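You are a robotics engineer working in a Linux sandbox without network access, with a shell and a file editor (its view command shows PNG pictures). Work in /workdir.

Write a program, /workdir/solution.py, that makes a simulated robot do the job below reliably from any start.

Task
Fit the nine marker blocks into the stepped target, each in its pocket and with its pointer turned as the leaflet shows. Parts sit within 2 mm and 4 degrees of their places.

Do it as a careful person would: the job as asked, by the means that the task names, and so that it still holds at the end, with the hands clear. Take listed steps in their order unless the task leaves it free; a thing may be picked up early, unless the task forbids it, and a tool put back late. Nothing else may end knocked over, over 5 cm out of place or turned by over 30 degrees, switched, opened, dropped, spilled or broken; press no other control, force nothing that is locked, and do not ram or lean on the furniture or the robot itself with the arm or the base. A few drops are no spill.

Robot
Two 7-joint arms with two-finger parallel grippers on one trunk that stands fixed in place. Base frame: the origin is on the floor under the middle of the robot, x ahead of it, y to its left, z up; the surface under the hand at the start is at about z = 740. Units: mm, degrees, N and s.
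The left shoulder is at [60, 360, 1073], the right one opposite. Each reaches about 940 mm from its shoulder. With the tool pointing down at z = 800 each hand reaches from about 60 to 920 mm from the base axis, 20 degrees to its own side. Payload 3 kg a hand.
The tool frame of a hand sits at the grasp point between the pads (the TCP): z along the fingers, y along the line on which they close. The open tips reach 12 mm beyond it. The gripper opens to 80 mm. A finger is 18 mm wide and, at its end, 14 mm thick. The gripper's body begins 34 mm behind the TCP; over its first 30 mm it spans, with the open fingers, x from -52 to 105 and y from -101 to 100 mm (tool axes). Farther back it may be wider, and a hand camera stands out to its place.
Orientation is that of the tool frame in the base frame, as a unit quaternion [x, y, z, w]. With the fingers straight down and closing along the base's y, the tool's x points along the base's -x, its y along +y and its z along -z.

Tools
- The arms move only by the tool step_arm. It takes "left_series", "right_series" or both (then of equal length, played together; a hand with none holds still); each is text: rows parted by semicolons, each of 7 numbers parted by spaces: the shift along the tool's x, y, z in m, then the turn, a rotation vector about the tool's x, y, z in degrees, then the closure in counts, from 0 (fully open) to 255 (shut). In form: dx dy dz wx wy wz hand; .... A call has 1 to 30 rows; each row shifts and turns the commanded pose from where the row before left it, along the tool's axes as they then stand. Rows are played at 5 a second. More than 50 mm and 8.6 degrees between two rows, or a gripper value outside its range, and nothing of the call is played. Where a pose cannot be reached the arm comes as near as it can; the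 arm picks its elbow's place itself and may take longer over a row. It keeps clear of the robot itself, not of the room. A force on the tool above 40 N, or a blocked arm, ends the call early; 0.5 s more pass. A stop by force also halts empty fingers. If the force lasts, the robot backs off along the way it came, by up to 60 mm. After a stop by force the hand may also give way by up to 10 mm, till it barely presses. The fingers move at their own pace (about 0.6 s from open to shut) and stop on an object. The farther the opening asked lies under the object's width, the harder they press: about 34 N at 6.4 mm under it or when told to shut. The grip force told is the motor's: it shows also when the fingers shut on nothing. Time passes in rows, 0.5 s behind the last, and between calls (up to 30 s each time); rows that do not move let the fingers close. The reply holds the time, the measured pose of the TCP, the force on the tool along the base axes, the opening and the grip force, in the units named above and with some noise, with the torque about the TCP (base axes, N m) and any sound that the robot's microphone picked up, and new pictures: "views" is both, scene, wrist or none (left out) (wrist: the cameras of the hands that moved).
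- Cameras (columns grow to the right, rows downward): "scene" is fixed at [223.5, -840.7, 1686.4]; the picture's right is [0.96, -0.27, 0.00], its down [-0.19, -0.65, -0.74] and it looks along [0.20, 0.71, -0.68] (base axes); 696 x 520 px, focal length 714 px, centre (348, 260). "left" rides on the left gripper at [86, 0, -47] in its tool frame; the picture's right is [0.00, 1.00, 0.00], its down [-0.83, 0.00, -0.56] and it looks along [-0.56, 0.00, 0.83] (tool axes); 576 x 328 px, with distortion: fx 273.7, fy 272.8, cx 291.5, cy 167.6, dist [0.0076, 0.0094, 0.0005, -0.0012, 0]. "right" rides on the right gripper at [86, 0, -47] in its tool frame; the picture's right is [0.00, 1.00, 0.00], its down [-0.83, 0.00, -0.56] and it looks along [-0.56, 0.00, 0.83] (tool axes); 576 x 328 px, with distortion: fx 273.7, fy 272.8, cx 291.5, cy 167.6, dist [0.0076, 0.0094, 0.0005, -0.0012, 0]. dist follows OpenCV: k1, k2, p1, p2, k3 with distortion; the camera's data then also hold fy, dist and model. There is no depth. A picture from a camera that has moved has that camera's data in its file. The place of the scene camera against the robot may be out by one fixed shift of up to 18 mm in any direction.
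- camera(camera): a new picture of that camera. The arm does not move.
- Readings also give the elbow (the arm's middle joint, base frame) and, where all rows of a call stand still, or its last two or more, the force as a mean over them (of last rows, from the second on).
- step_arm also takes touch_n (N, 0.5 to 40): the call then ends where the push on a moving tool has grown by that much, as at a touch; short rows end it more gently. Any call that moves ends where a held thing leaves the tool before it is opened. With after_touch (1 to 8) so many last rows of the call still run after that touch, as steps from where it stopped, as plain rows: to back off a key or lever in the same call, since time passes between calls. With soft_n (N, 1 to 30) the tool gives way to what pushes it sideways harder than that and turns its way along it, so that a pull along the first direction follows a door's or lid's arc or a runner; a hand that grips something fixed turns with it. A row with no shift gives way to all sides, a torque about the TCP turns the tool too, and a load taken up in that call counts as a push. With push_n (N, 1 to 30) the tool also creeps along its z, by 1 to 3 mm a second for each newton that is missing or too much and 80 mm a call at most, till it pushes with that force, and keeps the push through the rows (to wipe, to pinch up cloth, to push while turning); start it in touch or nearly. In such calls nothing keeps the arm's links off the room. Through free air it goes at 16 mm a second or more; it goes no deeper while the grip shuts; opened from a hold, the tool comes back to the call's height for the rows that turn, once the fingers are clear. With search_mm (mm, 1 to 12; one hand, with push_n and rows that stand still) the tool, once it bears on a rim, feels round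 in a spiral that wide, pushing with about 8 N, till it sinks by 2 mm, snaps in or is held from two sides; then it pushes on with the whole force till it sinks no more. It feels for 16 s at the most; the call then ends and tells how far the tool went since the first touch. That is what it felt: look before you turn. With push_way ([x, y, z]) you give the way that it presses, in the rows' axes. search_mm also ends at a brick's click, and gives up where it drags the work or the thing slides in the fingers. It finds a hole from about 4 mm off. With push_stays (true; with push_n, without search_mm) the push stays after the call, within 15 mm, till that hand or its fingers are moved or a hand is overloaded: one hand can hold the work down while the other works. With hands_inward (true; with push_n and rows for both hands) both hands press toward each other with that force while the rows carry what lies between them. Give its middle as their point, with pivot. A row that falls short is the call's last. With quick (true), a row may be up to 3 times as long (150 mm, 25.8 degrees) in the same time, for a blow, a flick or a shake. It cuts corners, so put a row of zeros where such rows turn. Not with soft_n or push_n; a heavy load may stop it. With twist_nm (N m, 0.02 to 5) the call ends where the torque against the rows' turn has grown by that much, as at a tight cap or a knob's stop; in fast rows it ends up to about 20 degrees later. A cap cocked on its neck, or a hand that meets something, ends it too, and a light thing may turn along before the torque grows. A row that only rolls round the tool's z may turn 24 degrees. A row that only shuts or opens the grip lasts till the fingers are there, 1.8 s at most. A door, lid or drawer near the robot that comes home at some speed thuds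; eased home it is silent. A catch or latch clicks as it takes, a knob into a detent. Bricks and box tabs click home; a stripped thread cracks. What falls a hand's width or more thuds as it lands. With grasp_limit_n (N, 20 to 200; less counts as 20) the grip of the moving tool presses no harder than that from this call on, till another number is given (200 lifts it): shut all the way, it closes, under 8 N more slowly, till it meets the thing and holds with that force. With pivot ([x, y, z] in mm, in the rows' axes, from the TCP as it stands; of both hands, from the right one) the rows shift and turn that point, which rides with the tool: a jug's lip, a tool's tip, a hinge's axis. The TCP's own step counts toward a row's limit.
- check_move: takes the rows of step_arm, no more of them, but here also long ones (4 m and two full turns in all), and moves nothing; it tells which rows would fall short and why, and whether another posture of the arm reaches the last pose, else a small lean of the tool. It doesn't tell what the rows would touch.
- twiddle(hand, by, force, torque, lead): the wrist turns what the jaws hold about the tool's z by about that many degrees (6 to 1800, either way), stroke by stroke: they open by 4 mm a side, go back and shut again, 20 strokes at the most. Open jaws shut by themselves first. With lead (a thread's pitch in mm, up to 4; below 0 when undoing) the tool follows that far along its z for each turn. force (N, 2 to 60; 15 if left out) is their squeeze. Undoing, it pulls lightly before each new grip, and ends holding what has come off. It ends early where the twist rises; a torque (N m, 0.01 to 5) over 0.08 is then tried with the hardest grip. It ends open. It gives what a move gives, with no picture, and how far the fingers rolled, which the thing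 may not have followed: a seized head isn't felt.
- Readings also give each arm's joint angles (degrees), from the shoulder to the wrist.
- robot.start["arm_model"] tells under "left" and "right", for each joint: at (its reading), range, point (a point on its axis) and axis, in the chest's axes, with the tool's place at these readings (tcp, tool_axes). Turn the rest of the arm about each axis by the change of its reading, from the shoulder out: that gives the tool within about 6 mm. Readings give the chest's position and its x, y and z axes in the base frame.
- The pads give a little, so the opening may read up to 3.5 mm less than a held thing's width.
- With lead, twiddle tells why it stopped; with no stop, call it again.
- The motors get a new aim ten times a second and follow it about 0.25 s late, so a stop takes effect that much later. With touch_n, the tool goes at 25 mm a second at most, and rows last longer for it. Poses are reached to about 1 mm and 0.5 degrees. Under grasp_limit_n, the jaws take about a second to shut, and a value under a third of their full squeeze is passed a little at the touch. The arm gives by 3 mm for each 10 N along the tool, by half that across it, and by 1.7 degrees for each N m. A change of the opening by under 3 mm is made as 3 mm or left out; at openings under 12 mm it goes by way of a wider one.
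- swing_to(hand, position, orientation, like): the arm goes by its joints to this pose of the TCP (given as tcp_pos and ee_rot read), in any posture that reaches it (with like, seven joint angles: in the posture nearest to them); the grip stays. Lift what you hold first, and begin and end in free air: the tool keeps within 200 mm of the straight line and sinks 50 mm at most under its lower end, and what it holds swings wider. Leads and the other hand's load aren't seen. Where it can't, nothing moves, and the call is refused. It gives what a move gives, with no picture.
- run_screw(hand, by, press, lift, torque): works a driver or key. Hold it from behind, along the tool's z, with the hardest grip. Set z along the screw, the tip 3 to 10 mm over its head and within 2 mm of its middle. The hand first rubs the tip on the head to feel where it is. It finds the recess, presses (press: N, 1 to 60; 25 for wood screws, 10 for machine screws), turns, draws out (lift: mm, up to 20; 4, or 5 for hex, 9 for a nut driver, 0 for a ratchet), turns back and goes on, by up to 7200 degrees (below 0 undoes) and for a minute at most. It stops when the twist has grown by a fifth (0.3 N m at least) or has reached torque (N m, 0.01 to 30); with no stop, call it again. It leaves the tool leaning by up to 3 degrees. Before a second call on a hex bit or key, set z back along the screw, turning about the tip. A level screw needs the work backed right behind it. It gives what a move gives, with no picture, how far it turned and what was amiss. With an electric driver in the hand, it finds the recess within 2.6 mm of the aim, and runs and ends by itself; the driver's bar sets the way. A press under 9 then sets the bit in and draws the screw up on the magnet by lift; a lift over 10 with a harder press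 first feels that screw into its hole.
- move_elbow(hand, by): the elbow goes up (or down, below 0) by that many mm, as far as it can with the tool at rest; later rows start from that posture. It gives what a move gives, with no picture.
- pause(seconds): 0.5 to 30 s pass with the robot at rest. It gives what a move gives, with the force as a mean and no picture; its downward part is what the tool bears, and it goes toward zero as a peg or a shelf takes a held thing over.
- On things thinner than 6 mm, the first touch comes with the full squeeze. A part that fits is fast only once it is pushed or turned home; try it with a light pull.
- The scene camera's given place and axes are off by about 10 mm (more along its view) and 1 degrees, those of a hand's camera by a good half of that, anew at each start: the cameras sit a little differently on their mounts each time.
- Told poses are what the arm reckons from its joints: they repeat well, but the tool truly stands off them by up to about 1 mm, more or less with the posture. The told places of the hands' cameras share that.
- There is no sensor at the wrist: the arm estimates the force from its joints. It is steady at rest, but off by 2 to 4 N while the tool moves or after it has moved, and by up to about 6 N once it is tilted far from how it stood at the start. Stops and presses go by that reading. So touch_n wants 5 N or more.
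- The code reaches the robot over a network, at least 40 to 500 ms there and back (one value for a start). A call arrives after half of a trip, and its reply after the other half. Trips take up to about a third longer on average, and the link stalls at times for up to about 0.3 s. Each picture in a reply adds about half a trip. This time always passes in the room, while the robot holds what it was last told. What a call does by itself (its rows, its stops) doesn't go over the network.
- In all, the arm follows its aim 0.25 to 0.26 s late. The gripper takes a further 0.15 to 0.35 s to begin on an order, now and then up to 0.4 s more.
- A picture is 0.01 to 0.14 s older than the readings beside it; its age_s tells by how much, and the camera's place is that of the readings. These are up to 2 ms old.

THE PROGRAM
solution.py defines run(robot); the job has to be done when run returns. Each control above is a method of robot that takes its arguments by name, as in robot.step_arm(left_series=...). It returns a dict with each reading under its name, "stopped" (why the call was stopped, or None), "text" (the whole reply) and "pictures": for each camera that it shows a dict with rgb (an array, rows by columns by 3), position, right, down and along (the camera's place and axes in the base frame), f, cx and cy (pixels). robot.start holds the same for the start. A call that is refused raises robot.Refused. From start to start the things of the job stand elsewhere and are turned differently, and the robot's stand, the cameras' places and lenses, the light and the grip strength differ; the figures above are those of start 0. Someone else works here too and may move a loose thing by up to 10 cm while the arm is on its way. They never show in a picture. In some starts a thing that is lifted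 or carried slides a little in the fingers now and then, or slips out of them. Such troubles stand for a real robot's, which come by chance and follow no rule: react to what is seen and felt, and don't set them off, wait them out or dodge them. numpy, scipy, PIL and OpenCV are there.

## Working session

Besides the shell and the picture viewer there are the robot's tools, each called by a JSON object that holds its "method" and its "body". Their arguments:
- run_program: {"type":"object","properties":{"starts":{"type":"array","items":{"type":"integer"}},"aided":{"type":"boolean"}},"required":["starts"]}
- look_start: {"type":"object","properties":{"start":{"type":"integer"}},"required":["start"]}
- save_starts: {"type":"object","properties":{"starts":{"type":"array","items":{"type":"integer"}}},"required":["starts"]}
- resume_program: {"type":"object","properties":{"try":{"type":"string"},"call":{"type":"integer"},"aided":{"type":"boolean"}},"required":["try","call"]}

Start 0 reads:
time_s: 0.0
left_tcp_pos: [608.9, 236.3, 1007.2]
left_ee_rot: [0.0, 1.0, 0.0, 0.0]
left_force: [0.0, 0.0, 0.0]
left_torque: [0.0, 0.0, 0.0]
left_grip_width: 80.0
left_gripper_force: 0.0
left_joint angles: [7.3, 6.5, 5.5, 120.3, -0.8, 53.3, 13.3]
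left_elbow: [175.1, 337.0, 1378.0]
right_tcp_pos: [635.2, -250.1, 1081.0]
right_ee_rot: [0.0, 1.0, 0.0, 0.0]
right_force: [0.0, 0.0, 0.0]
right_torque: [0.0, 0.0, 0.0]
right_grip_width: 80.0
right_gripper_force: 0.2
right_joint angles: [6.0, 6.0, 5.0, 109.4, -0.6, 64.5, 11.2]
right_elbow: [174.0, -341.0, 1378.9]
chest position: [0.0, 0.0, 1073.1]
chest axes: [[1.0, 0.0004, 0.0], [-0.0004, 1.0, 0.0], [0.0, 0.0, 1.0]]
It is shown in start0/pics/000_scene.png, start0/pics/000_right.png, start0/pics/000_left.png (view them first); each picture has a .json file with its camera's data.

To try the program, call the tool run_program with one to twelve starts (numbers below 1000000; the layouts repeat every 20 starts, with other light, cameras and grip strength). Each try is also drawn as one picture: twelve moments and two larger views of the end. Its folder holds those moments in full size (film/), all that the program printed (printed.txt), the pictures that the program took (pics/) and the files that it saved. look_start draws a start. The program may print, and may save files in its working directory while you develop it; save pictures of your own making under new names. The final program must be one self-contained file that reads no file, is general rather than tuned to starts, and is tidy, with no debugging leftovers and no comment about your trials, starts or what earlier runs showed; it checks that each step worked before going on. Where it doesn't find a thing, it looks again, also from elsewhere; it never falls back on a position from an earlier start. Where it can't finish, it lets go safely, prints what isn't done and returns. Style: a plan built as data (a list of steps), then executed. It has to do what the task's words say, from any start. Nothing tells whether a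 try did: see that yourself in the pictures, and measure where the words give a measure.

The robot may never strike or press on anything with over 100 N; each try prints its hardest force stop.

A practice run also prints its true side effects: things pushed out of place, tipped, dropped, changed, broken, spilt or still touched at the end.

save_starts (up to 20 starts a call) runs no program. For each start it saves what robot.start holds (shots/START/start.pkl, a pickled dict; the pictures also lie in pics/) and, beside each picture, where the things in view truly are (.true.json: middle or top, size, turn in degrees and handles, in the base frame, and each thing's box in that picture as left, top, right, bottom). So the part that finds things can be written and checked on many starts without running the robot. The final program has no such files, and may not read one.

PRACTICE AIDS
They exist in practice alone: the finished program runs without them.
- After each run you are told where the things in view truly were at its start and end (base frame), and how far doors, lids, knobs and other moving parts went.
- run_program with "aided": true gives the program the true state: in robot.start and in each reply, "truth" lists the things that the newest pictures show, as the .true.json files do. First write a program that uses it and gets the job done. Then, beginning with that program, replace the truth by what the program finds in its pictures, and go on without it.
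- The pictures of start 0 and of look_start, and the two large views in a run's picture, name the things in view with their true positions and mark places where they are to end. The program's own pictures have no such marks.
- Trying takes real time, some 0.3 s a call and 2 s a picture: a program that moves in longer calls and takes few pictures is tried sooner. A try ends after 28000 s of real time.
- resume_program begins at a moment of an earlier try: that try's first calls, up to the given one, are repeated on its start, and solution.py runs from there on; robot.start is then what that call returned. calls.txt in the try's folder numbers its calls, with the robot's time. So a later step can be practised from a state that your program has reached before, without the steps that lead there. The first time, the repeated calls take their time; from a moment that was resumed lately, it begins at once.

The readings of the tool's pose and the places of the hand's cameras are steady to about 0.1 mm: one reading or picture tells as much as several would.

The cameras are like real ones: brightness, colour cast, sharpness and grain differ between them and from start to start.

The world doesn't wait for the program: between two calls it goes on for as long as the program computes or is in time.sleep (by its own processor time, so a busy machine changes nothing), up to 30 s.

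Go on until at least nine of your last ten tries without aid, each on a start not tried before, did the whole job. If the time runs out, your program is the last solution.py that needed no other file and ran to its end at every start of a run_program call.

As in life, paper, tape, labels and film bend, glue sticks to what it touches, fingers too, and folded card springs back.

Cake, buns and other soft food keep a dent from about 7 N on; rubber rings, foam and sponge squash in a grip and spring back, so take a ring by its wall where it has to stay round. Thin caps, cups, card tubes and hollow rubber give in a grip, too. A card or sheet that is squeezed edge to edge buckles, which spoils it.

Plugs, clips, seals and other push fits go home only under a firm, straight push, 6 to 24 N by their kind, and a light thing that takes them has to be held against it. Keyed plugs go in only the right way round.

```bash
cd /workdir; ls -laR . | head -50; cat start0/pics/*.json; nproc; free -g; python3 --version; python3 -c "import cv2, scipy, numpy; print(cv2.__version__, scipy.__version__, numpy.__version__)"
```

```text
.:
total 16
drwxr-xr-x  4 agent agent 4096 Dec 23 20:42 .
drwxr-xr-x 22 root  root  4096 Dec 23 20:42 ..
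drwxr-xr-x  2 agent agent 4096 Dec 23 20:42 pics
drwxr-xr-x  3 agent agent 4096 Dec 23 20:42 start0

./pics:
total 8
drwxr-xr-x 2 agent agent 4096 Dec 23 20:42 .
drwxr-xr-x 4 agent agent 4096 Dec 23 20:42 ..

./start0:
total 12
drwxr-xr-x 3 agent agent 4096 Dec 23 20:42 .
drwxr-xr-x 4 agent agent 4096 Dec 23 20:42 ..
drwxr-xr-x 2 agent agent 4096 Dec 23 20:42 pics

./start0/pics:
total 1040
drwxr-xr-x 2 agent agent   4096 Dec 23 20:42 .
drwxr-xr-x 3 agent agent   4096 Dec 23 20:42 ..
-rw-r--r-- 1 agent agent    270 Jan  1  1970 000_left.json
-rw-r--r-- 1 agent agent 291329 Jan  1  1970 000_left.png
-rw-r--r-- 1 agent agent    273 Jan  1  1970 000_right.json
-rw-r--r-- 1 agent agent 246301 Jan  1  1970 000_right.png
-rw-r--r-- 1 agent agent    196 Jan  1  1970 000_scene.json
-rw-r--r-- 1 agent agent 496570 Jan  1  1970 000_scene.png
{"position": [523.7, 235.0, 1054.1], "right": [-0.0019, 1.0, -0.0004], "down": [0.827, 0.0018, 0.5622], "along": [0.5622, 0.0007, -0.827], "f": 273.7, "cx": 291.5, "cy": 167.6, "fy": 272.8, "dist": [0.0076, 0.0094, 0.0005, -0.0012, 0], "model": "radial", "age_s": 0.085}{"position": [548.7, -249.4, 1129.2], "right": [-0.0015, 1.0, -0.0008], "down": [0.8264, 0.0017, 0.5632], "along": [0.5632, 0.0002, -0.8264], "f": 273.7, "cx": 291.5, "cy": 167.6, "fy": 272.8, "dist": [0.0076, 0.0094, 0.0005, -0.0012, 0], "model": "radial", "age_s": 0.079}{"position": [223.5, -840.7, 1686.4], "right": [0.9616, -0.2744, 0.0], "down": [-0.1852, -0.6491, -0.7378], "along": [0.2025, 0.7095, -0.675], "f": 714.3, "cx": 348.0, "cy": 260.0, "age_s": 0.071}2
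               total        used        free      shared  buff/cache   available
Mem:               3           0           3           0           0           3
Swap:              0           0           0
Python 3.13.15
4.12.0 1.16.1 2.3.5
```

View /workdir/start0/pics/000_scene.png

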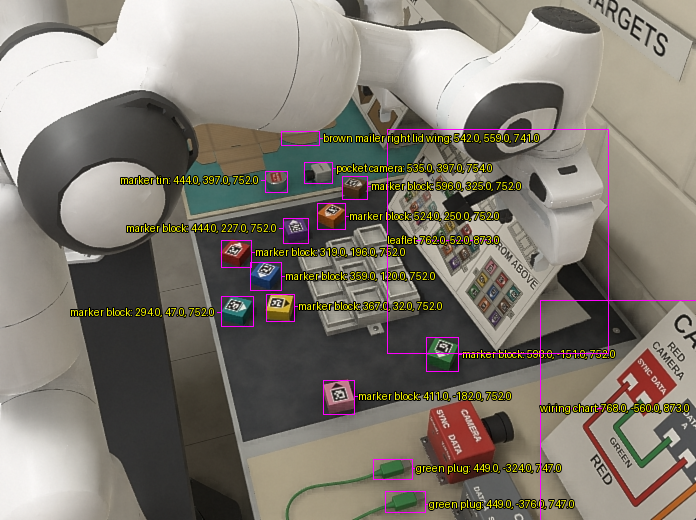

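View /workdir/start0/pics/000_right.png

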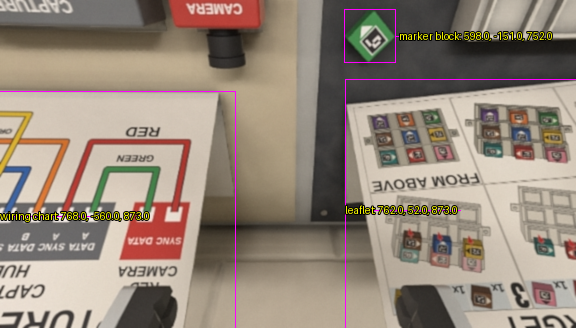

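View /workdir/start0/pics/000_left.png

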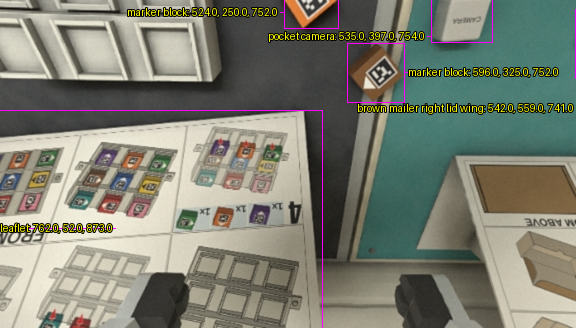

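{"method": "save_starts", "body": {"starts": [0,1,2,3,4,5,6,7,8,9,10,11,12,13,14,15,16,17,18,19]}}

```text
shots/0: start.pkl, pics/000_scene.true.json, pics/000_right.true.json, pics/000_left.true.json
shots/1: start.pkl, pics/000_scene.true.json, pics/000_right.true.json, pics/000_left.true.json
shots/2: start.pkl, pics/000_scene.true.json, pics/000_right.true.json, pics/000_left.true.json
shots/3: start.pkl, pics/000_scene.true.json, pics/000_right.true.json, pics/000_left.true.json
shots/4: start.pkl, pics/000_scene.true.json, pics/000_right.true.json, pics/000_left.true.json
shots/5: start.pkl, pics/000_scene.true.json, pics/000_right.true.json, pics/000_left.true.json
shots/6: start.pkl, pics/000_scene.true.json, pics/000_right.true.json, pics/000_left.true.json
shots/7: start.pkl, pics/000_scene.true.json, pics/000_right.true.json, pics/000_left.true.json
shots/8: start.pkl, pics/000_scene.true.json, pics/000_right.true.json, pics/000_left.true.json
shots/9: start.pkl, pics/000_scene.true.json, pics/000_right.true.json, pics/000_left.true.json
shots/10: start.pkl, pics/000_scene.true.json, pics/000_right.true.json, pics/000_left.true.json
shots/11: start.pkl, pics/000_scene.true.json, pics/000_right.true.json, pics/000_left.true.json
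shots/12: start.pkl, pics/000_scene.true.json, pics/000_right.true.json, pics/000_left.true.json
shots/13: start.pkl, pics/000_scene.true.json, pics/000_right.true.json, pics/000_left.true.json
shots/14: start.pkl, pics/000_scene.true.json, pics/000_right.true.json, pics/000_left.true.json
shots/15: start.pkl, pics/000_scene.true.json, pics/000_right.true.json, pics/000_left.true.json
shots/16: start.pkl, pics/000_scene.true.json, pics/000_right.true.json, pics/000_left.true.json
shots/17: start.pkl, pics/000_scene.true.json, pics/000_right.true.json, pics/000_left.true.json
shots/18: start.pkl, pics/000_scene.true.json, pics/000_right.true.json, pics/000_left.true.json
shots/19: start.pkl, pics/000_scene.true.json, pics/000_right.true.json, pics/000_left.true.json
```

{"method": "look_start", "body": {"start": 1}}

```text
time_s: 0.0
left_tcp_pos: [551.7, 227.4, 1006.5]
left_ee_rot: [-0.001, 1.0, 0.0, 0.0]
left_force: [0.0, 0.0, 0.0]
left_torque: [0.0, 0.0, 0.0]
left_grip_width: 80.0
left_gripper_force: 0.3
left_joint angles: [10.0, -2.0, 5.1, 131.1, 0.2, 50.9, 15.0]
left_elbow: [128.2, 340.9, 1391.8]
right_tcp_pos: [618.6, -249.0, 1017.5]
right_ee_rot: [0.0, 1.0, 0.0, 0.0]
right_force: [0.0, 0.0, 0.0]
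right_torque: [0.0, 0.0, 0.0]
right_grip_width: 80.0
right_gripper_force: 0.0
right_joint angles: [6.5, 6.8, 4.8, 118.2, -0.7, 55.0, 11.7]
right_elbow: [178.0, -339.8, 1377.0]
chest position: [-0.1, -0.1, 1073.0]
chest axes: [[1.0, 0.0004, 0.0], [-0.0004, 1.0, 0.0], [0.0, 0.0, 1.0]]
pictures: runs/002_start1/pics/000_scene.png, runs/002_start1/pics/000_right.png, runs/002_start1/pics/000_left.png
```

```bash
cd /workdir; ls shots/0 shots/0/pics runs runs/*; python3 -c "
import json
d=json.load(open('shots/0/pics/000_scene.true.json'))
print(type(d))
for t in (d if isinstance(d,list) else d.items()): print(t)
"; python3 -c "
import pickle
d=pickle.load(open('shots/0/start.pkl','rb'))
for k,v in d.items():
    if k=='pictures':
        for c,p in v.items(): print(c,{a:(b.shape if hasattr(b,'shape') and a=='rgb' else b) for a,b in p.items()})
    else: print(k,repr(v))
"
```

```text
runs:
002_start1

runs/002_start1:
pics

shots/0:
pics
start.pkl

shots/0/pics:
000_left.json
000_left.png
000_left.true.json
000_right.json
000_right.png
000_right.true.json
000_scene.json
000_scene.png
000_scene.true.json
<class 'dict'>
('time_s', 0.0)
('things', [{'name': 'marker block', 'centre': [598.0, -151.0, 752.0], 'size': [40.0, 40.0, 24.0], 'yaw': 137.0, 'tilt': 0, 'foot_top_z': [740.0, 764.0], 'box': [426, 337, 458, 371]}, {'name': 'marker block', 'centre': [524.0, 250.0, 752.0], 'size': [40.0, 40.0, 24.0], 'yaw': 127.0, 'tilt': 0, 'foot_top_z': [740.0, 764.0], 'box': [317, 203, 345, 229]}, {'name': 'marker block', 'centre': [444.0, 227.0, 752.0], 'size': [40.0, 40.0, 24.0], 'yaw': 1.0, 'tilt': 0, 'foot_top_z': [740.0, 764.0], 'box': [283, 218, 308, 243]}, {'name': 'marker block', 'centre': [367.0, 32.0, 752.0], 'size': [40.0, 40.0, 24.0], 'yaw': -115.0, 'tilt': 0, 'foot_top_z': [740.0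, 764.0], 'box': [266, 294, 294, 321]}, {'name': 'marker block', 'centre': [359.0, 120.0, 752.0], 'size': [40.0, 40.0, 24.0], 'yaw': 139.0, 'tilt': 0, 'foot_top_z': [740.0, 764.0], 'box': [250, 262, 281, 290]}, {'name': 'marker block', 'centre': [596.0, 325.0, 752.0], 'size': [40.0, 40.0, 24.0], 'yaw': -135.0, 'tilt': 4, 'foot_top_z': [738.0, 765.0], 'box': [342, 176, 367, 199]}, {'name': 'marker block', 'centre': [411.0, -182.0, 752.0], 'size': [40.0, 40.0, 24.0], 'yaw': -3.0, 'tilt': 0, 'foot_top_z': [740.0, 764.0], 'box': [323, 380, 354, 414]}, {'name': 'marker block', 'centre': [319.0, 196.0, 752.0], 'size': [40.0, 40.0, 24.0], 'yaw': -42.0, 'tilt': 0, 'foot_top_z': [740.0, 764.0], 'box': [221, 240, 251, 267]}, {'name': 'marker block', 'centre': [294.0, 47.0, 752.0], 'size': [40.0, 40.0, 24.0], 'yaw': -126.0, 'tilt': 0, 'foot_top_z': [740.0, 764.0], 'box': [221, 296, 253, 326]}, {'name': 'leaflet', 'centre': [762.0, 52.0, 873.0], 'size': [420.0, 193.0, 265.0], 'yaw': -84.0, 'tilt': 0, 'foot_top_z': [740.0, 1005.0], 'box': [387, 129, 608, 353]}, {'name': 'pocket camera', 'centre': [535.0, 397.0, 754.0], 'size': [36.0, 54.0, 28.0], 'yaw': -86.0, 'tilt': 0, 'foot_top_z': [740.0, 768.0], 'box': [304, 162, 332, 183]}, {'name': 'marker tin', 'centre': [444.0, 397.0, 752.0], 'size': [46.0, 46.0, 24.0], 'yaw': -95.0, 'tilt': 0, 'foot_top_z': [740.0, 764.0], 'box': [265, 171, 287, 192]}, {'name': 'green plug', 'centre': [449.0, -324.0, 747.0], 'size': [17.0, 15.0, 56.0], 'yaw': -90.0, 'tilt': 90, 'foot_top_z': [740.0, 755.0], 'box': [373, 459, 412, 479]}, {'name': 'green plug', 'centre': [449.0, -376.0, 747.0], 'size': [17.0, 15.0, 56.0], 'yaw': -90.0, 'tilt': 90, 'foot_top_z': [740.0, 755.0], 'box': [385, 491, 425, 512]}, {'name': 'wiring chart', 'centre': [768.0, -560.0, 873.0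], 'size': [420.0, 193.0, 265.0], 'yaw': -90.0, 'tilt': 0, 'foot_top_z': [740.0, 1005.0], 'box': [540, 300, 696, 520]}, {'name': 'brown mailer right lid wing', 'centre': [542.0, 559.0, 741.0], 'handles': [[553.0, 542.0, 741.0]], 'moves': 'turns', 'axis': [-1.0, 0.0, 0.0], 'pivot': [540.0, 578.0, 741.0], 'now': 0.0, 'shut_open': [90.0, 0.0], 'box': [281, 131, 319, 145]}])
stopped None
text 'time_s: 0.0\nleft_tcp_pos: [608.9, 236.3, 1007.2]\nleft_ee_rot: [0.0, 1.0, 0.0, 0.0]\nleft_force: [0.0, 0.0, 0.0]\nleft_torque: [0.0, 0.0, 0.0]\nleft_grip_width: 80.0\nleft_gripper_force: 0.0\nleft_joint angles: [7.3, 6.5, 5.5, 120.3, -0.8, 53.3, 13.3]\nleft_elbow: [175.1, 337.0, 1378.0]\nright_tcp_pos: [635.2, -250.1, 1081.0]\nright_ee_rot: [0.0, 1.0, 0.0, 0.0]\nright_force: [0.0, 0.0, 0.0]\nright_torque: [0.0, 0.0, 0.0]\nright_grip_width: 80.0\nright_gripper_force: 0.2\nright_joint angles: [6.0, 6.0, 5.0, 109.4, -0.6, 64.5, 11.2]\nright_elbow: [174.0, -341.0, 1378.9]\nchest position: [0.0, 0.0, 1073.1]\nchest axes: [[1.0, 0.0004, 0.0], [-0.0004, 1.0, 0.0], [0.0, 0.0, 1.0]]'
time_s 0.0
left_tcp_pos [608.9, 236.3, 1007.2]
left_ee_rot [0.0, 1.0, 0.0, 0.0]
left_force [0.0, 0.0, 0.0]
left_torque [0.0, 0.0, 0.0]
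left_grip_width 80.0
left_gripper_force 0.0
left_joint angles [7.3, 6.5, 5.5, 120.3, -0.8, 53.3, 13.3]
left_elbow [175.1, 337.0, 1378.0]
right_tcp_pos [635.2, -250.1, 1081.0]
right_ee_rot [0.0, 1.0, 0.0, 0.0]
right_force [0.0, 0.0, 0.0]
right_torque [0.0, 0.0, 0.0]
right_grip_width 80.0
right_gripper_force 0.2
right_joint angles [6.0, 6.0, 5.0, 109.4, -0.6, 64.5, 11.2]
right_elbow [174.0, -341.0, 1378.9]
chest position [0.0, 0.0, 1073.1]
chest axes [[1.0, 0.0004, 0.0], [-0.0004, 1.0, 0.0], [0.0, 0.0, 1.0]]
scene {'position': array([ 223.5, -840.7, 1686.4]), 'right': array([ 0.9616, -0.2744,  0.    ]), 'down': array([-0.1852, -0.6491, -0.7378]), 'along': array([ 0.2025,  0.7095, -0.675 ]), 'f': 714.3, 'cx': 348.0, 'cy': 260.0, 'age_s': 0.071, 'rgb': (520, 696, 3)}
right {'position': array([ 548.7, -249.4, 1129.2]), 'right': array([-1.5e-03,  1.0e+00, -8.0e-04]), 'down': array([0.8264, 0.0017, 0.5632]), 'along': array([ 5.632e-01,  2.000e-04, -8.264e-01]), 'f': 273.7, 'cx': 291.5, 'cy': 167.6, 'fy': 272.8, 'dist': array([ 0.0076,  0.0094,  0.0005, -0.0012,  0.    ]), 'model': 'radial', 'age_s': 0.079, 'rgb': (328, 576, 3)}
left {'position': array([ 523.7,  235. , 1054.1]), 'right': array([-1.9e-03,  1.0e+00, -4.0e-04]), 'down': array([0.827 , 0.0018, 0.5622]), 'along': array([ 5.622e-01,  7.000e-04, -8.270e-01]), 'f': 273.7, 'cx': 291.5, 'cy': 167.6, 'fy': 272.8, 'dist': array([ 0.0076,  0.0094,  0.0005, -0.0012,  0.    ]), 'model': 'radial', 'age_s': 0.085, 'rgb': (328, 576, 3)}
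arm_model {'left': {'at': [7.34, 6.49, 5.49, 120.26, -0.76, 53.31, 13.27], 'range': [[-164.0, 164.0], [-99.0, 99.0], [-164.0, 164.0], [6.0, 174.0], [-164.0, 164.0], [-33.0, 179.0], [-209.0, 119.0]], 'point': [[60.0, 360.0, 0.0], [60.0, 360.0, 0.0], [95.4, 355.4, 314.0], [175.4, 337.2, 304.7], [523.2, 256.4, 141.2], [523.2, 256.4, 141.2], [608.8, 236.2, 34.2]], 'axis': [[0.0, 0.0, -1.0], [0.1277, 0.9918, 0.0], [-0.1121, 0.0144, -0.9936], [0.2214, 0.9751, -0.0108], [-0.7803, 0.1838, 0.5979], [0.2291, 0.9734, -0.0002], [0.0005, 0.0, 1.0]], 'slides': [False, False, False, False, False, False, False], 'tcp': [608.8, 236.2, -65.8], 'tool_axes': [[-1.0, -0.0003, 0.0005], [-0.0003, 1.0, 0.0], [-0.0005, 0.0, -1.0]]}, 'right': {'at': [6.0, 6.02, 4.98, 109.43, -0.61, 64.54, 11.22], 'range': [[-164.0, 164.0], [-99.0, 99.0], [-164.0, 164.0], [6.0, 174.0], [-164.0, 164.0], [-33.0, 179.0], [-209.0, 119.0]], 'point': [[60.0, -360.0, 0.0], [60.0, -360.0, 0.0], [93.0, -356.5, 314.3], [173.5, -340.9, 305.6], [548.6, -267.4, 215.3], [548.6, -267.4, 215.3], [635.0, -250.3, 108.3]], 'axis': [[0.0, 0.0, 1.0], [-0.1046, 0.9945, 0.0], [0.1043, 0.011, 0.9945], [-0.1901, 0.9817, 0.0091], [0.8859, 0.1755, -0.4293], [-0.1945, 0.9809, -0.0004], [0.0006, -0.0003, -1.0]], 'slides': [False, False, False, False, False, False, False], 'tcp': [635.0, -250.3, 8.3], 'tool_axes': [[-1.0, 0.0, -0.0006], [0.0, 1.0, -0.0003], [0.0006, -0.0003, -1.0]]}}
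```

View /workdir/runs/002_start1/pics/000_scene.png

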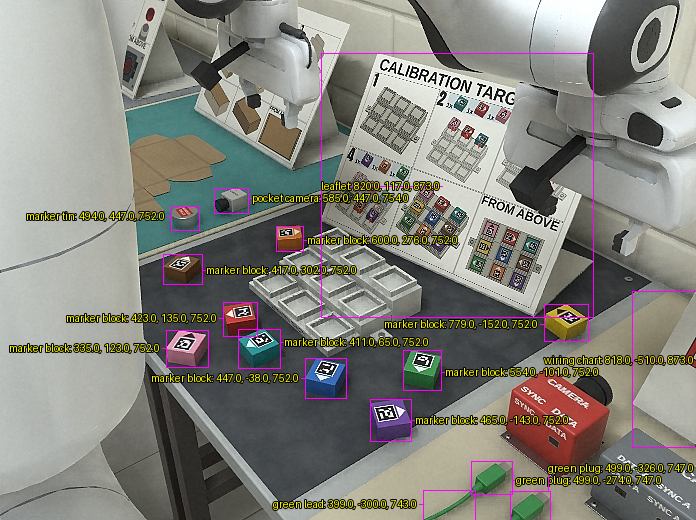

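```bash
cd /workdir; mkdir -p dev view; cat > dev/montage.py <<'EOF'
import pickle, numpy as np, cv2, sys
def load(s): return pickle.load(open(f'/workdir/shots/{s}/start.pkl','rb'))
for k in range(0,20,6):
    ims=[]
    for s in range(k,min(k+6,20)):
        im=load(s)['pictures']['scene']['rgb'][:,:,::-1].copy()
        cv2.putText(im,str(s),(10,30),0,1,(0,0,255),2)
        ims.append(im)
    while len(ims)<6: ims.append(np.zeros_like(ims[0]))
    cv2.imwrite(f'/workdir/view/scenes{k}.png',np.vstack([np.hstack(ims[:3]),np.hstack(ims[3:])]))
EOF
python3 dev/montage.py; python3 - <<'EOF'
import json,pickle
for s in range(20):
    d=pickle.load(open(f'/workdir/shots/{s}/start.pkl','rb'))
    th={}
    for c in ['scene','left','right']:
        for t in json.load(open(f'/workdir/shots/{s}/pics/000_{c}.true.json'))['things']:
            th[(t['name'],tuple(t['centre']))]=t
    print(s,d['left_tcp_pos'],d['right_tcp_pos'],d['pictures']['scene']['position'], d['pictures']['left']['f'])
    print('   ',[(int(t['centre'][0]),int(t['centre'][1]),t['tilt']) for t in th.values() if t['name']=='marker block'])
    print('   ',[(t['name'],t['centre'],t.get('yaw')) for t in th.values() if t['name'] in('leaflet',) or 'target' in t['name']])
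EOF
```

```text
0 [608.9, 236.3, 1007.2] [635.2, -250.1, 1081.0] [ 223.5 -840.7 1686.4] 273.7
    [(598, -151, 0), (524, 250, 0), (444, 227, 0), (367, 32, 0), (359, 120, 0), (596, 325, 4), (411, -182, 0), (319, 196, 0), (294, 47, 0)]
    [('leaflet', [762.0, 52.0, 873.0], -84.0)]
1 [551.7, 227.4, 1006.5] [618.6, -249.0, 1017.5] [  71.8 -603.9 1376.8] 273.7
    [(554, -101, 0), (600, 276, 0), (465, -143, 0), (779, -152, 0), (447, -38, 0), (417, 302, 0), (335, 123, 0), (423, 135, 0), (411, 65, 0)]
    [('leaflet', [820.0, 117.0, 873.0], -79.0)]
2 [535.3, 202.6, 1031.1] [467.9, -252.3, 1080.8] [ -20.5 -553.4 1385.6] 273.7
    [(828, -239, 0), (467, 98, 0), (408, 3, 0), (628, -171, 0), (489, 219, 0), (566, 238, 0), (479, -95, 0), (389, 167, 0), (516, -244, 0)]
    []
3 [521.2, 121.7, 1082.2] [524.5, -393.0, 1075.2] [ 107.4 -606.1 1490.3] 273.7
    [(510, -241, 0), (292, 139, 0), (579, 106, 0), (302, -210, 0), (384, -43, 0), (605, 186, 0), (367, -127, 0), (468, 162, 0), (517, -315, 0)]
    []
4 [506.1, 270.5, 1014.4] [585.7, -245.4, 1096.7] [  -6.7 1342.  1774.7] 273.7
    [(523, -148, 0), (553, 285, 0), (482, -54, 0), (375, -154, 0), (302, 258, 0), (355, 184, 0), (311, 94, 0), (390, 332, 0), (575, -82, 0)]
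    [('leaflet', [755.0, 122.0, 873.0], -91.0)]
5 [477.6, 204.6, 1104.3] [545.7, -232.7, 1007.2] [ 301.2  806.3 1746.2] 273.7
    [(788, -188, 0), (796, 171, 0), (529, 218, 0), (617, -167, 0), (495, 38, 0), (780, 243, 0), (533, -144, 0), (706, 217, 0), (718, -192, 0)]
    []
6 [580.3, 186.9, 1019.4] [564.3, -302.8, 1079.0] [ 218.7  688.3 1340.4] 273.7
    [(338, -123, 0), (431, 249, 0), (543, -134, 0), (373, 49, 0), (357, 219, 0), (572, 274, 0), (442, -69, 0), (356, 151, 0), (330, -30, 0)]
    [('leaflet', [716.0, 23.0, 873.0], -91.0)]
7 [482.1, 178.3, 1033.1] [608.6, -338.4, 1100.2] [ 194.4 -587.4 1488.8] 273.7
    [(624, -182, 0), (552, 208, 0), (411, 235, 0), (453, -182, 0), (422, 91, 0), (393, 162, 0), (361, -28, 0), (446, -114, 0), (455, -257, 0)]
    [('leaflet', [824.0, 4.0, 873.0], -91.0)]
8 [649.8, 175.2, 1096.2] [485.1, -196.5, 1104.2] [-183.6 -910.8 1998.6] 273.7
    [(557, -217, 0), (756, 125, 0), (510, -31, 0), (540, -287, 0), (478, 40, 0), (589, 125, 0), (508, 191, 0), (581, 186, 0), (460, -112, 0)]
    []
9 [669.1, 197.8, 1069.4] [462.1, -342.5, 1012.9] [ 308.9  617.6 1451.2] 273.7
    [(366, -178, 0), (623, 241, 0), (455, -96, 0), (368, 11, 0), (350, 96, 0), (396, 286, 0), (528, -159, 0), (472, 255, 0), (444, -179, 0)]
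    [('leaflet', [804.0, 68.0, 873.0], -89.0)]
10 [580.1, 234.0, 1096.9] [547.7, -259.4, 1079.1] [ 112.9  571.3 1447.9] 273.7
    [(313, -213, 0), (561, 162, 0), (376, 83, 0), (377, -138, 0), (508, 231, 0), (425, 178, 0), (279, 45, 0), (303, -46, 0), (449, -231, 0)]
    [('leaflet', [760.0, -36.0, 873.0], -103.0)]
11 [561.5, 24.1, 1081.6] [369.8, -423.1, 1008.9] [ 113.1 -254.  1658.8] 273.7
    [(431, -300, 0), (290, -163, 0), (396, -151, 0), (651, -297, 0), (511, 60, 0), (356, -70, 0), (417, -224, 0), (323, 115, 0), (340, -283, 0)]
    [('leaflet', [751.0, -41.0, 873.0], -90.0)]
12 [518.8, 33.3, 1009.8] [462.4, -310.6, 1042.3] [ 386.3  704.1 1324.4] 273.7
    [(657, -214, 0), (510, 199, 0), (405, -216, 0), (467, -62, 0), (390, -103, 0), (677, 264, 0), (504, -142, 0), (591, 220, 0), (565, -270, 0)]
    [('leaflet', [862.0, -9.0, 873.0], -109.0)]
13 [618.4, 267.0, 1091.0] [525.9, -291.5, 1062.7] [  33.7 1467.  2217.6] 273.7
    [(743, -143, 0), (633, 24, 0), (837, 216, 0), (568, -106, 0), (609, 230, 0), (747, 277, 0), (647, -213, 5), (585, 120, 0), (564, -218, 0)]
    []
14 [483.5, 40.2, 1021.9] [459.3, -338.4, 1049.4] [ 331.5  645.4 1313.5] 273.7
    [(400, -78, 0), (433, 180, 0), (401, -191, 0), (282, -73, 0), (351, 144, 0), (529, 136, 0), (301, -159, 0), (376, 21, 0), (326, -259, 0)]
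    [('leaflet', [767.0, -70.0, 873.0], -101.0)]
15 [464.5, 282.3, 1021.3] [657.4, -229.3, 1091.0] [ 207.9 -574.7 1340.6] 273.7
    [(608, -125, 0), (370, 102, 0), (521, 206, 0), (401, 211, 0), (630, 219, 0), (486, 279, 0), (451, 92, 0), (366, 282, 0), (462, -135, 0)]
    [('leaflet', [828.0, 3.0, 873.0], -92.0)]
16 [495.3, 170.4, 1005.6] [541.1, -275.5, 1047.3] [ 471.6  619.6 1374.3] 273.7
    [(689, -243, 0), (425, -53, 0), (495, -261, 4), (445, -177, 0), (654, 154, 0), (554, 211, 0), (580, -176, 0), (446, 171, 0), (406, 72, 0)]
    []
17 [564.5, 134.6, 1017.4] [539.1, -363.1, 1068.1] [ 183.  -212.2 1756.5] 273.7
    [(540, -199, 0), (714, 214, 0), (329, -4, 0), (366, -156, 0), (344, 71, 0), (297, 178, 0), (450, -167, 0), (512, 173, 0), (304, -83, 0)]
    [('leaflet', [763.0, -80.0, 873.0], -98.0)]
18 [408.1, 40.6, 1052.9] [501.2, -345.9, 1064.3] [ 178.2  582.5 1387. ] 273.7
    [(546, -208, 0), (499, 184, 0), (328, -146, 0), (290, -61, 0), (329, 84, 0), (418, 217, 0), (405, -205, 0), (397, 150, 0), (472, -185, 0)]
    [('leaflet', [759.0, -35.0, 873.0], -108.0)]
19 [671.7, 187.0, 1022.1] [561.8, -360.0, 1053.6] [  53.8 -579.7 1469.9] 273.7
    [(453, -298, 0), (568, 80, 0), (431, -28, 0), (585, -302, 0), (703, 156, 0), (642, 77, 0), (468, -107, 0), (471, 42, 0), (698, -344, 0)]
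    []
```

View /workdir/view/scenes0.png

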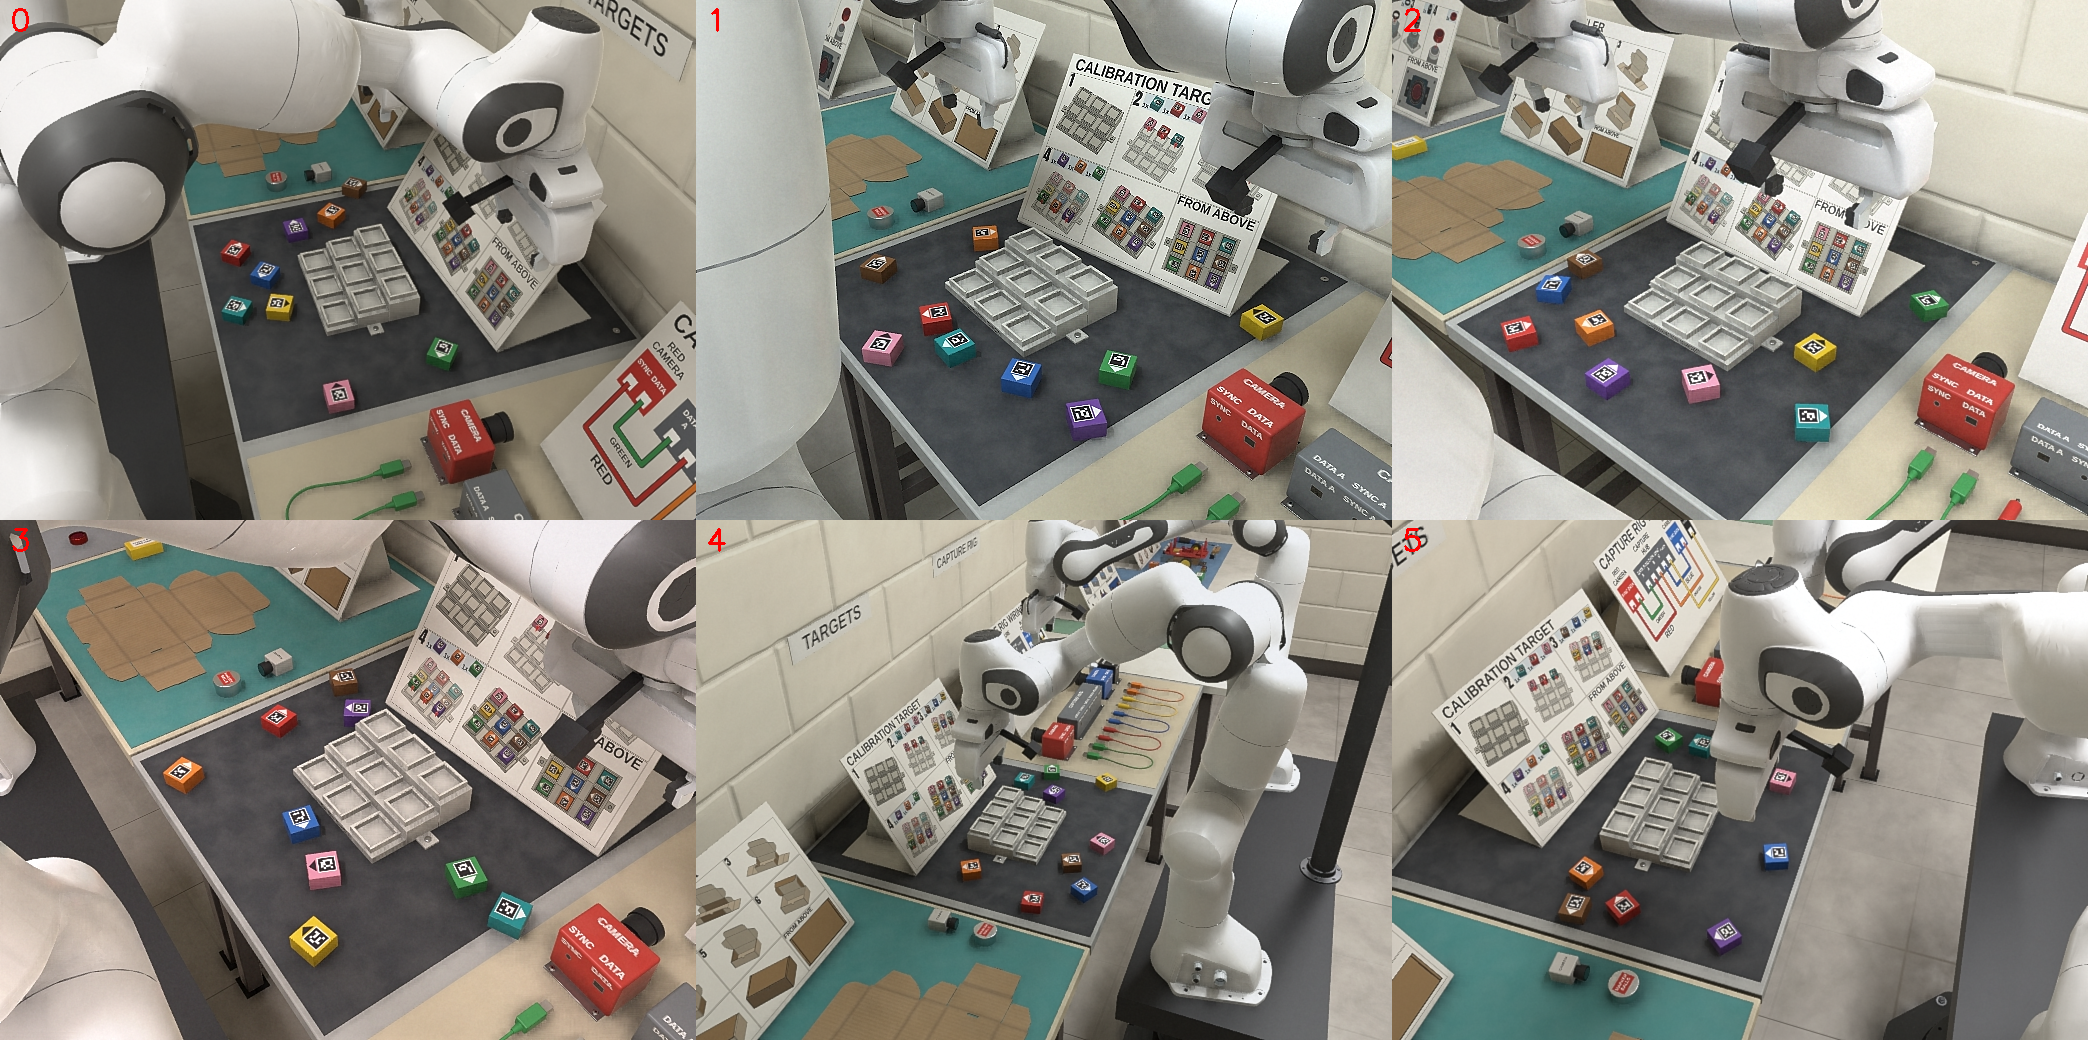

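View /workdir/view/scenes6.png

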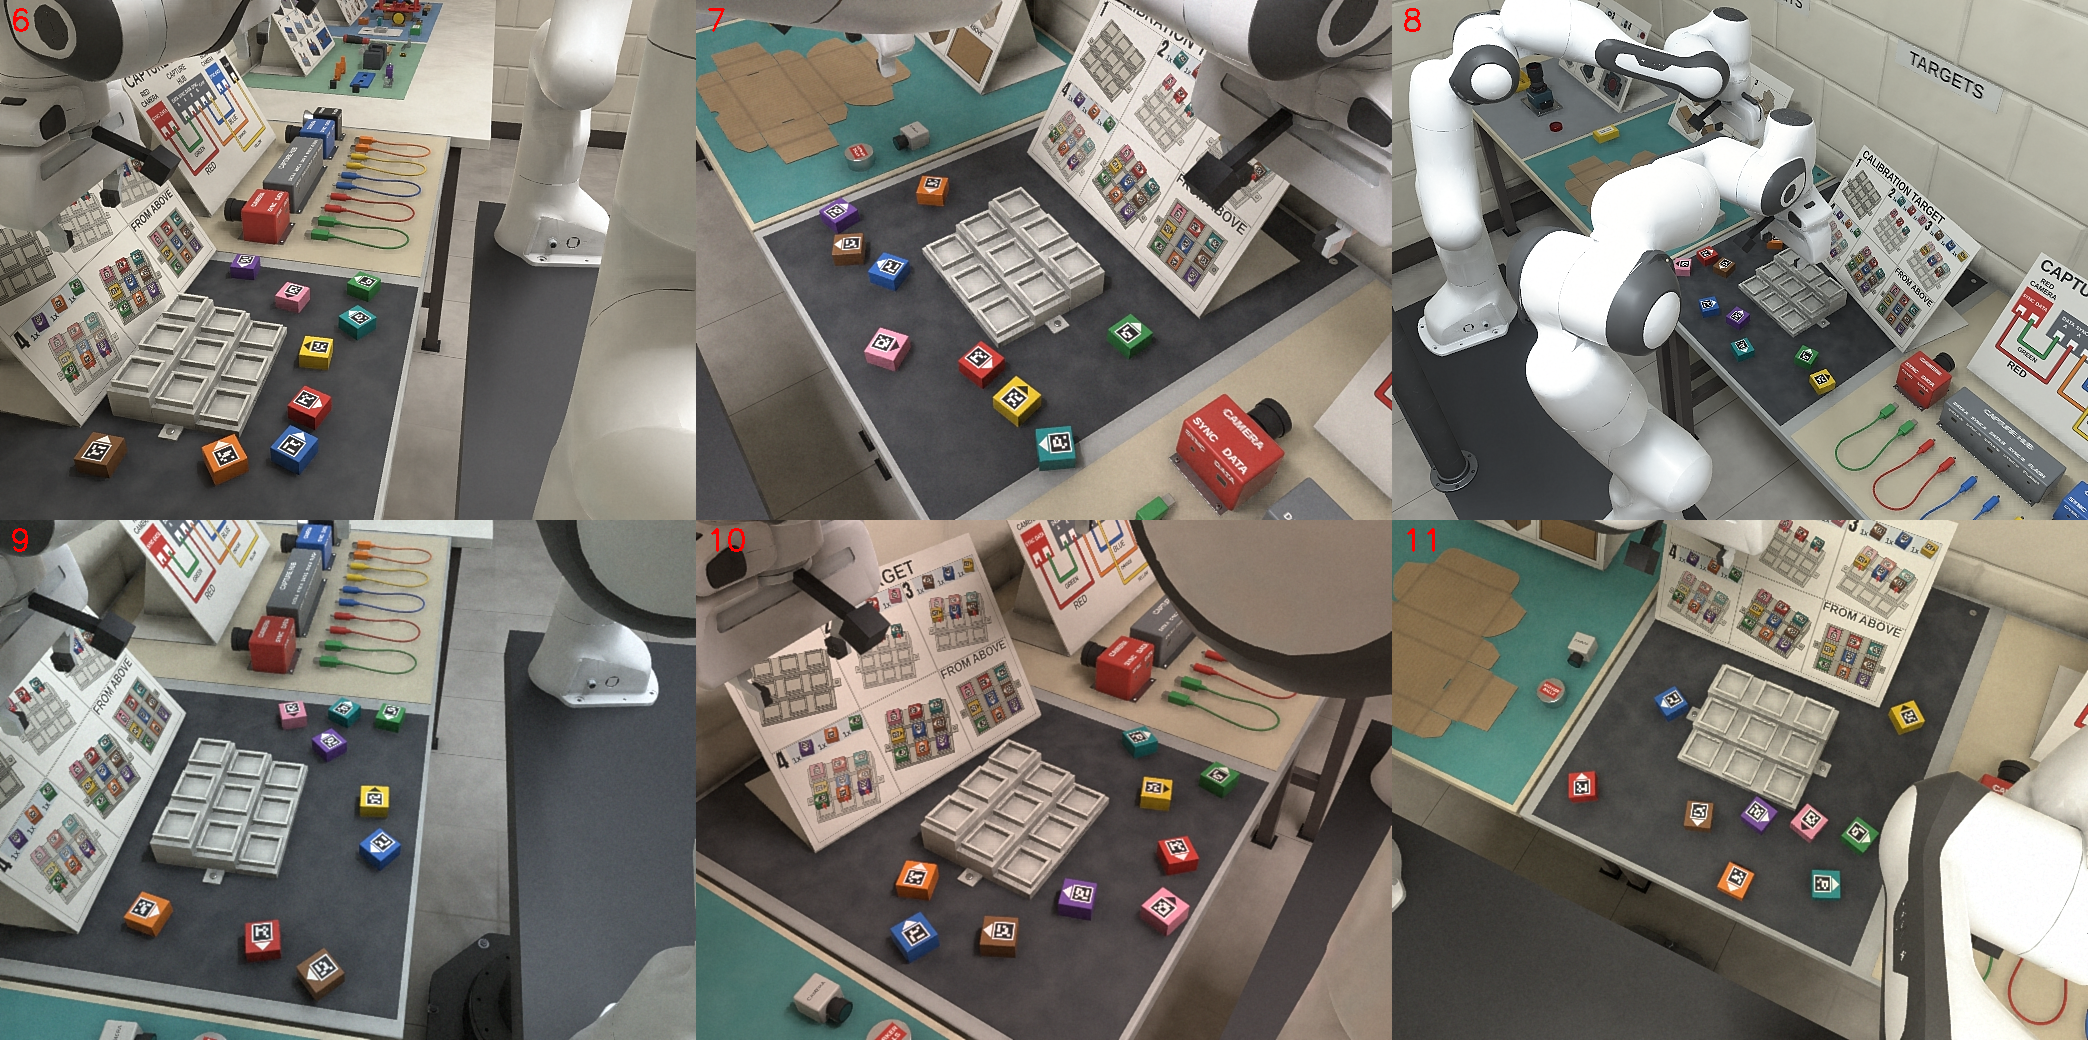

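View /workdir/view/scenes12.png

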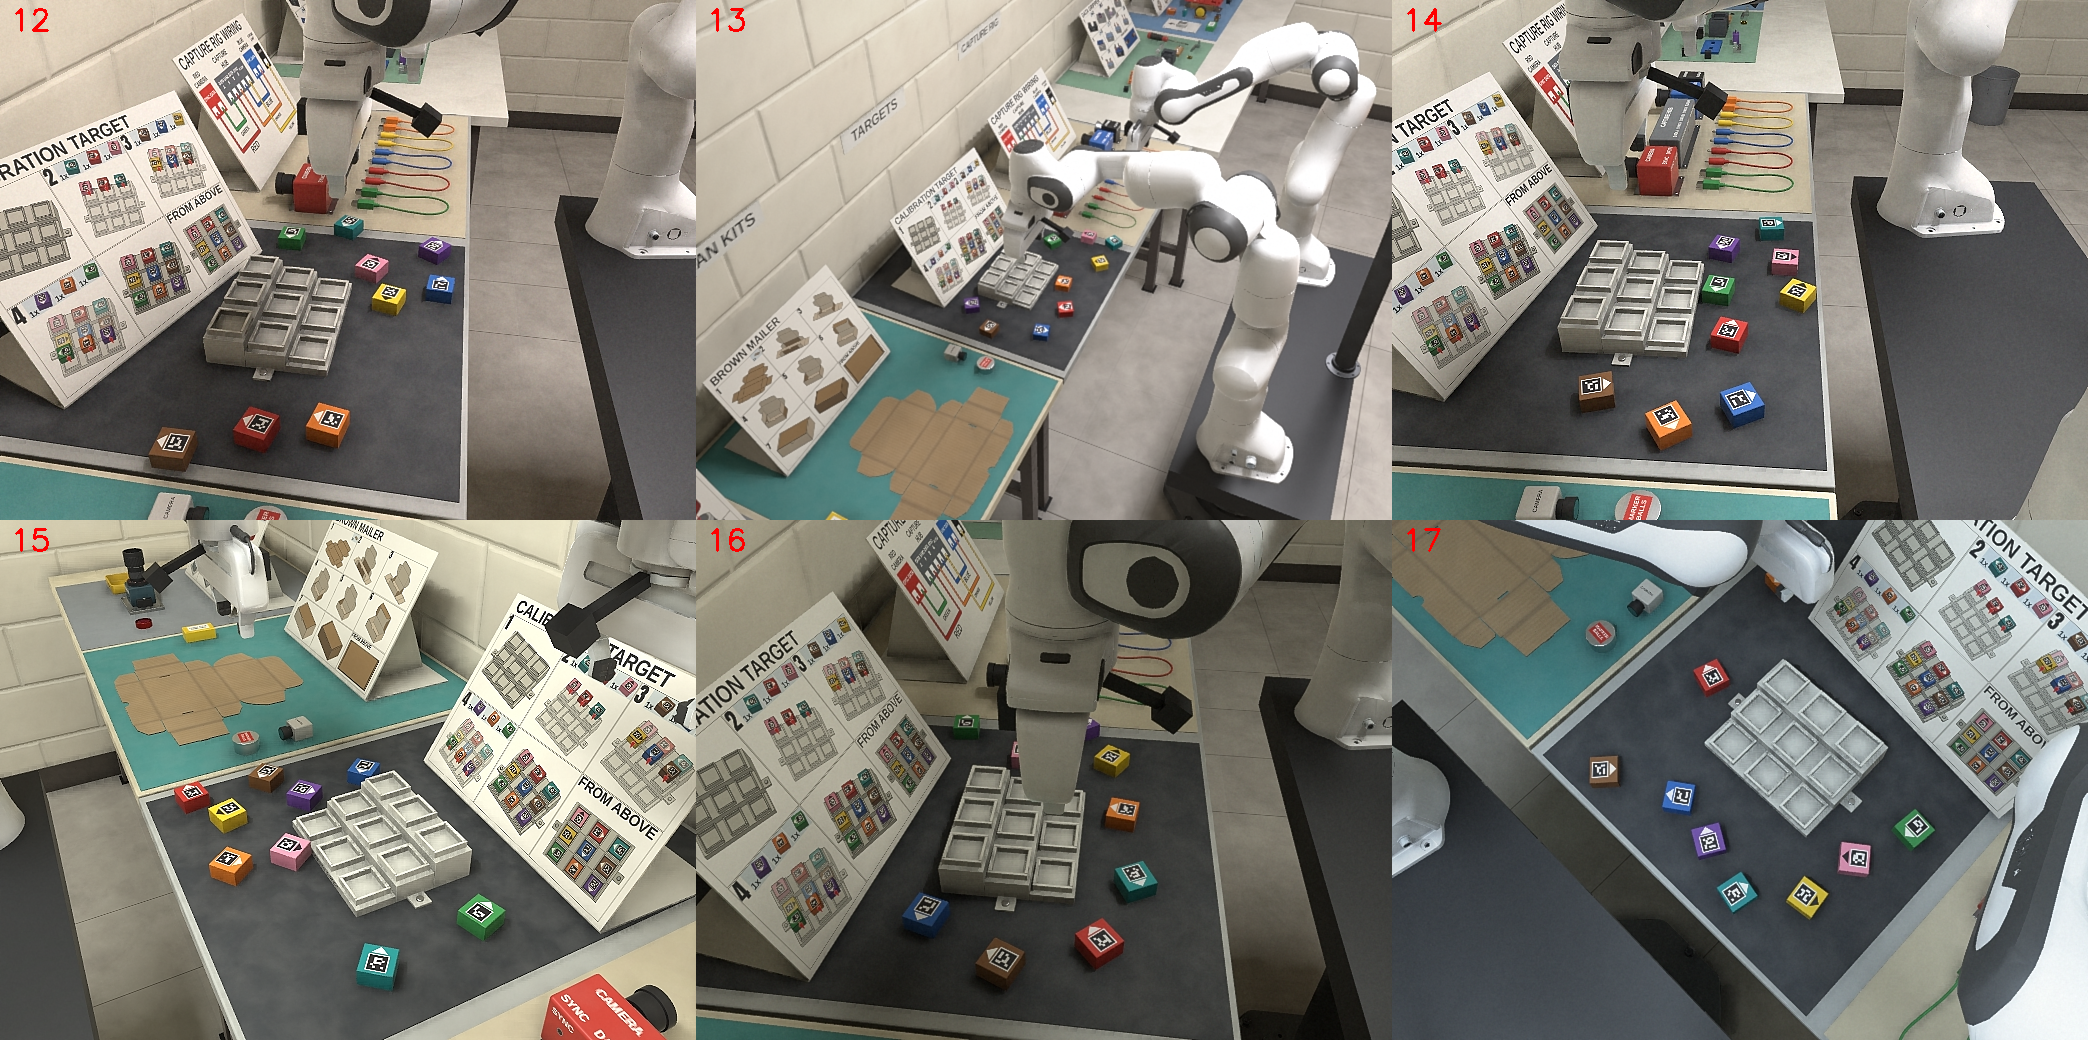

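```bash
cd /workdir; cat > dev/exlib.py <<'EOF'
import numpy as np, pickle, os, time
from scipy.spatial.transform import Rotation as Rot
DOWN=np.diag([-1.,1,-1])
def Rz(a): return Rot.from_euler('z',a,degrees=True).as_matrix()
def Ry(a): return Rot.from_euler('y',a,degrees=True).as_matrix()
def tool(yaw=0,pitch=0):
    # pitch>0: fingers lean forward (camera looks farther ahead)
    return Rz(yaw)@Ry(-pitch)@DOWN
class Ex:
    def __init__(s,robot):
        s.r=robot; s.last=robot.start; s.grip={'left':0,'right':0}; s.log=[]
    def pose(s,h):
        return np.array(s.last[h+'_tcp_pos'],float), Rot.from_quat(s.last[h+'_ee_rot']).as_matrix()
    def rows(s,p0,R0,p1,R1,g,step=40,ang=8):
        rv=Rot.from_matrix(R0.T@R1).as_rotvec(degrees=True)
        n=int(max(1,np.ceil(np.linalg.norm(p1-p0)/step),np.ceil(np.linalg.norm(rv)/ang)))
        out=[];R=R0
        for i in range(n):
            d=R.T@(p1-p0)/n/1000
            out.append(' '.join('%.6f'%v for v in [*d,*(rv/n)])+' %d'%g)
            R=R@Rot.from_rotvec(rv/n,degrees=True).as_matrix()
        return out
    def go(s,h,p,R,g=None,step=40,views=None,**kw):
        if g is not None: s.grip[h]=g
        p0,R0=s.pose(h); p=np.array(p,float)
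        rows=s.rows(p0,R0,p,R,s.grip[h],step)
        for i in range(0,len(rows),30):
            a={h+'_series':';'.join(rows[i:i+30])}
            if views and i+30>=len(rows): a['views']=views
            s.last=s.r.step_arm(**a,**kw)
        p1,R1=s.pose(h)
        print('go',h,np.round(p,1),'err',np.round(p1-p,2),np.round(Rot.from_matrix(R1@R.T).as_rotvec(degrees=True),2),'t',s.last['time_s'],s.last['stopped'],s.last[h+'_force'],s.last[h+'_grip_width'],s.last[h+'_joint angles'])
        return s.last
    def snap(s,h,tag=''):
        s.last=s.r.camera(camera=h) if True else None
        s.log.append((tag,h,s.last)); return s.last
    def save(s,name='log.pkl'):
        pickle.dump(s.log,open(name,'wb'))
EOF
cat dev/exlib.py > solution.py; cat >> solution.py <<'EOF'
def run(robot):
    e=Ex(robot)
    print(os.getcwd(), os.listdir('.'), os.path.exists('/workdir/dev'))
    print([t for t in robot.start.get('truth',[])] if isinstance(robot.start.get('truth'),list) else robot.start.get('truth'))
    e.go('right',[450,-420,1050],tool())
    print(e.last['text'])
    r=robot.camera(camera='left'); print(r.keys()); print(r['text'])
    def snap(h,tag):
        r=robot.camera(camera=h); e.log.append((tag,h,dict(e.last),r))
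    e.go('left',[450,200,1050],tool())
    e.go('left',[400,50,1050],tool(0,-20)); snap('left','over')
    e.go('left',[560,50,950],tool(0,-25)); snap('left','target')
    e.go('left',[540,50,870],tool(0,-10)); snap('left','target2')
    e.go('left',[540,50,830],tool(0,0)); snap('left','target3')
    e.go('left',[600,-100,900],tool(6,15)); snap('left','leaf')
    e.go('left',[650,-100,870],tool(6,15)); snap('left','leaf2')
    e.go('left',[600,30,1000],tool(6,20)); snap('left','leaf3')
    e.go('left',[400,50,900],tool(0,-20)); snap('left','blocks')
    e.go('left',[360,100,850],tool(0,-20)); snap('left','blocks2')
    e.save()
EOF
```

```text
(no output)
```

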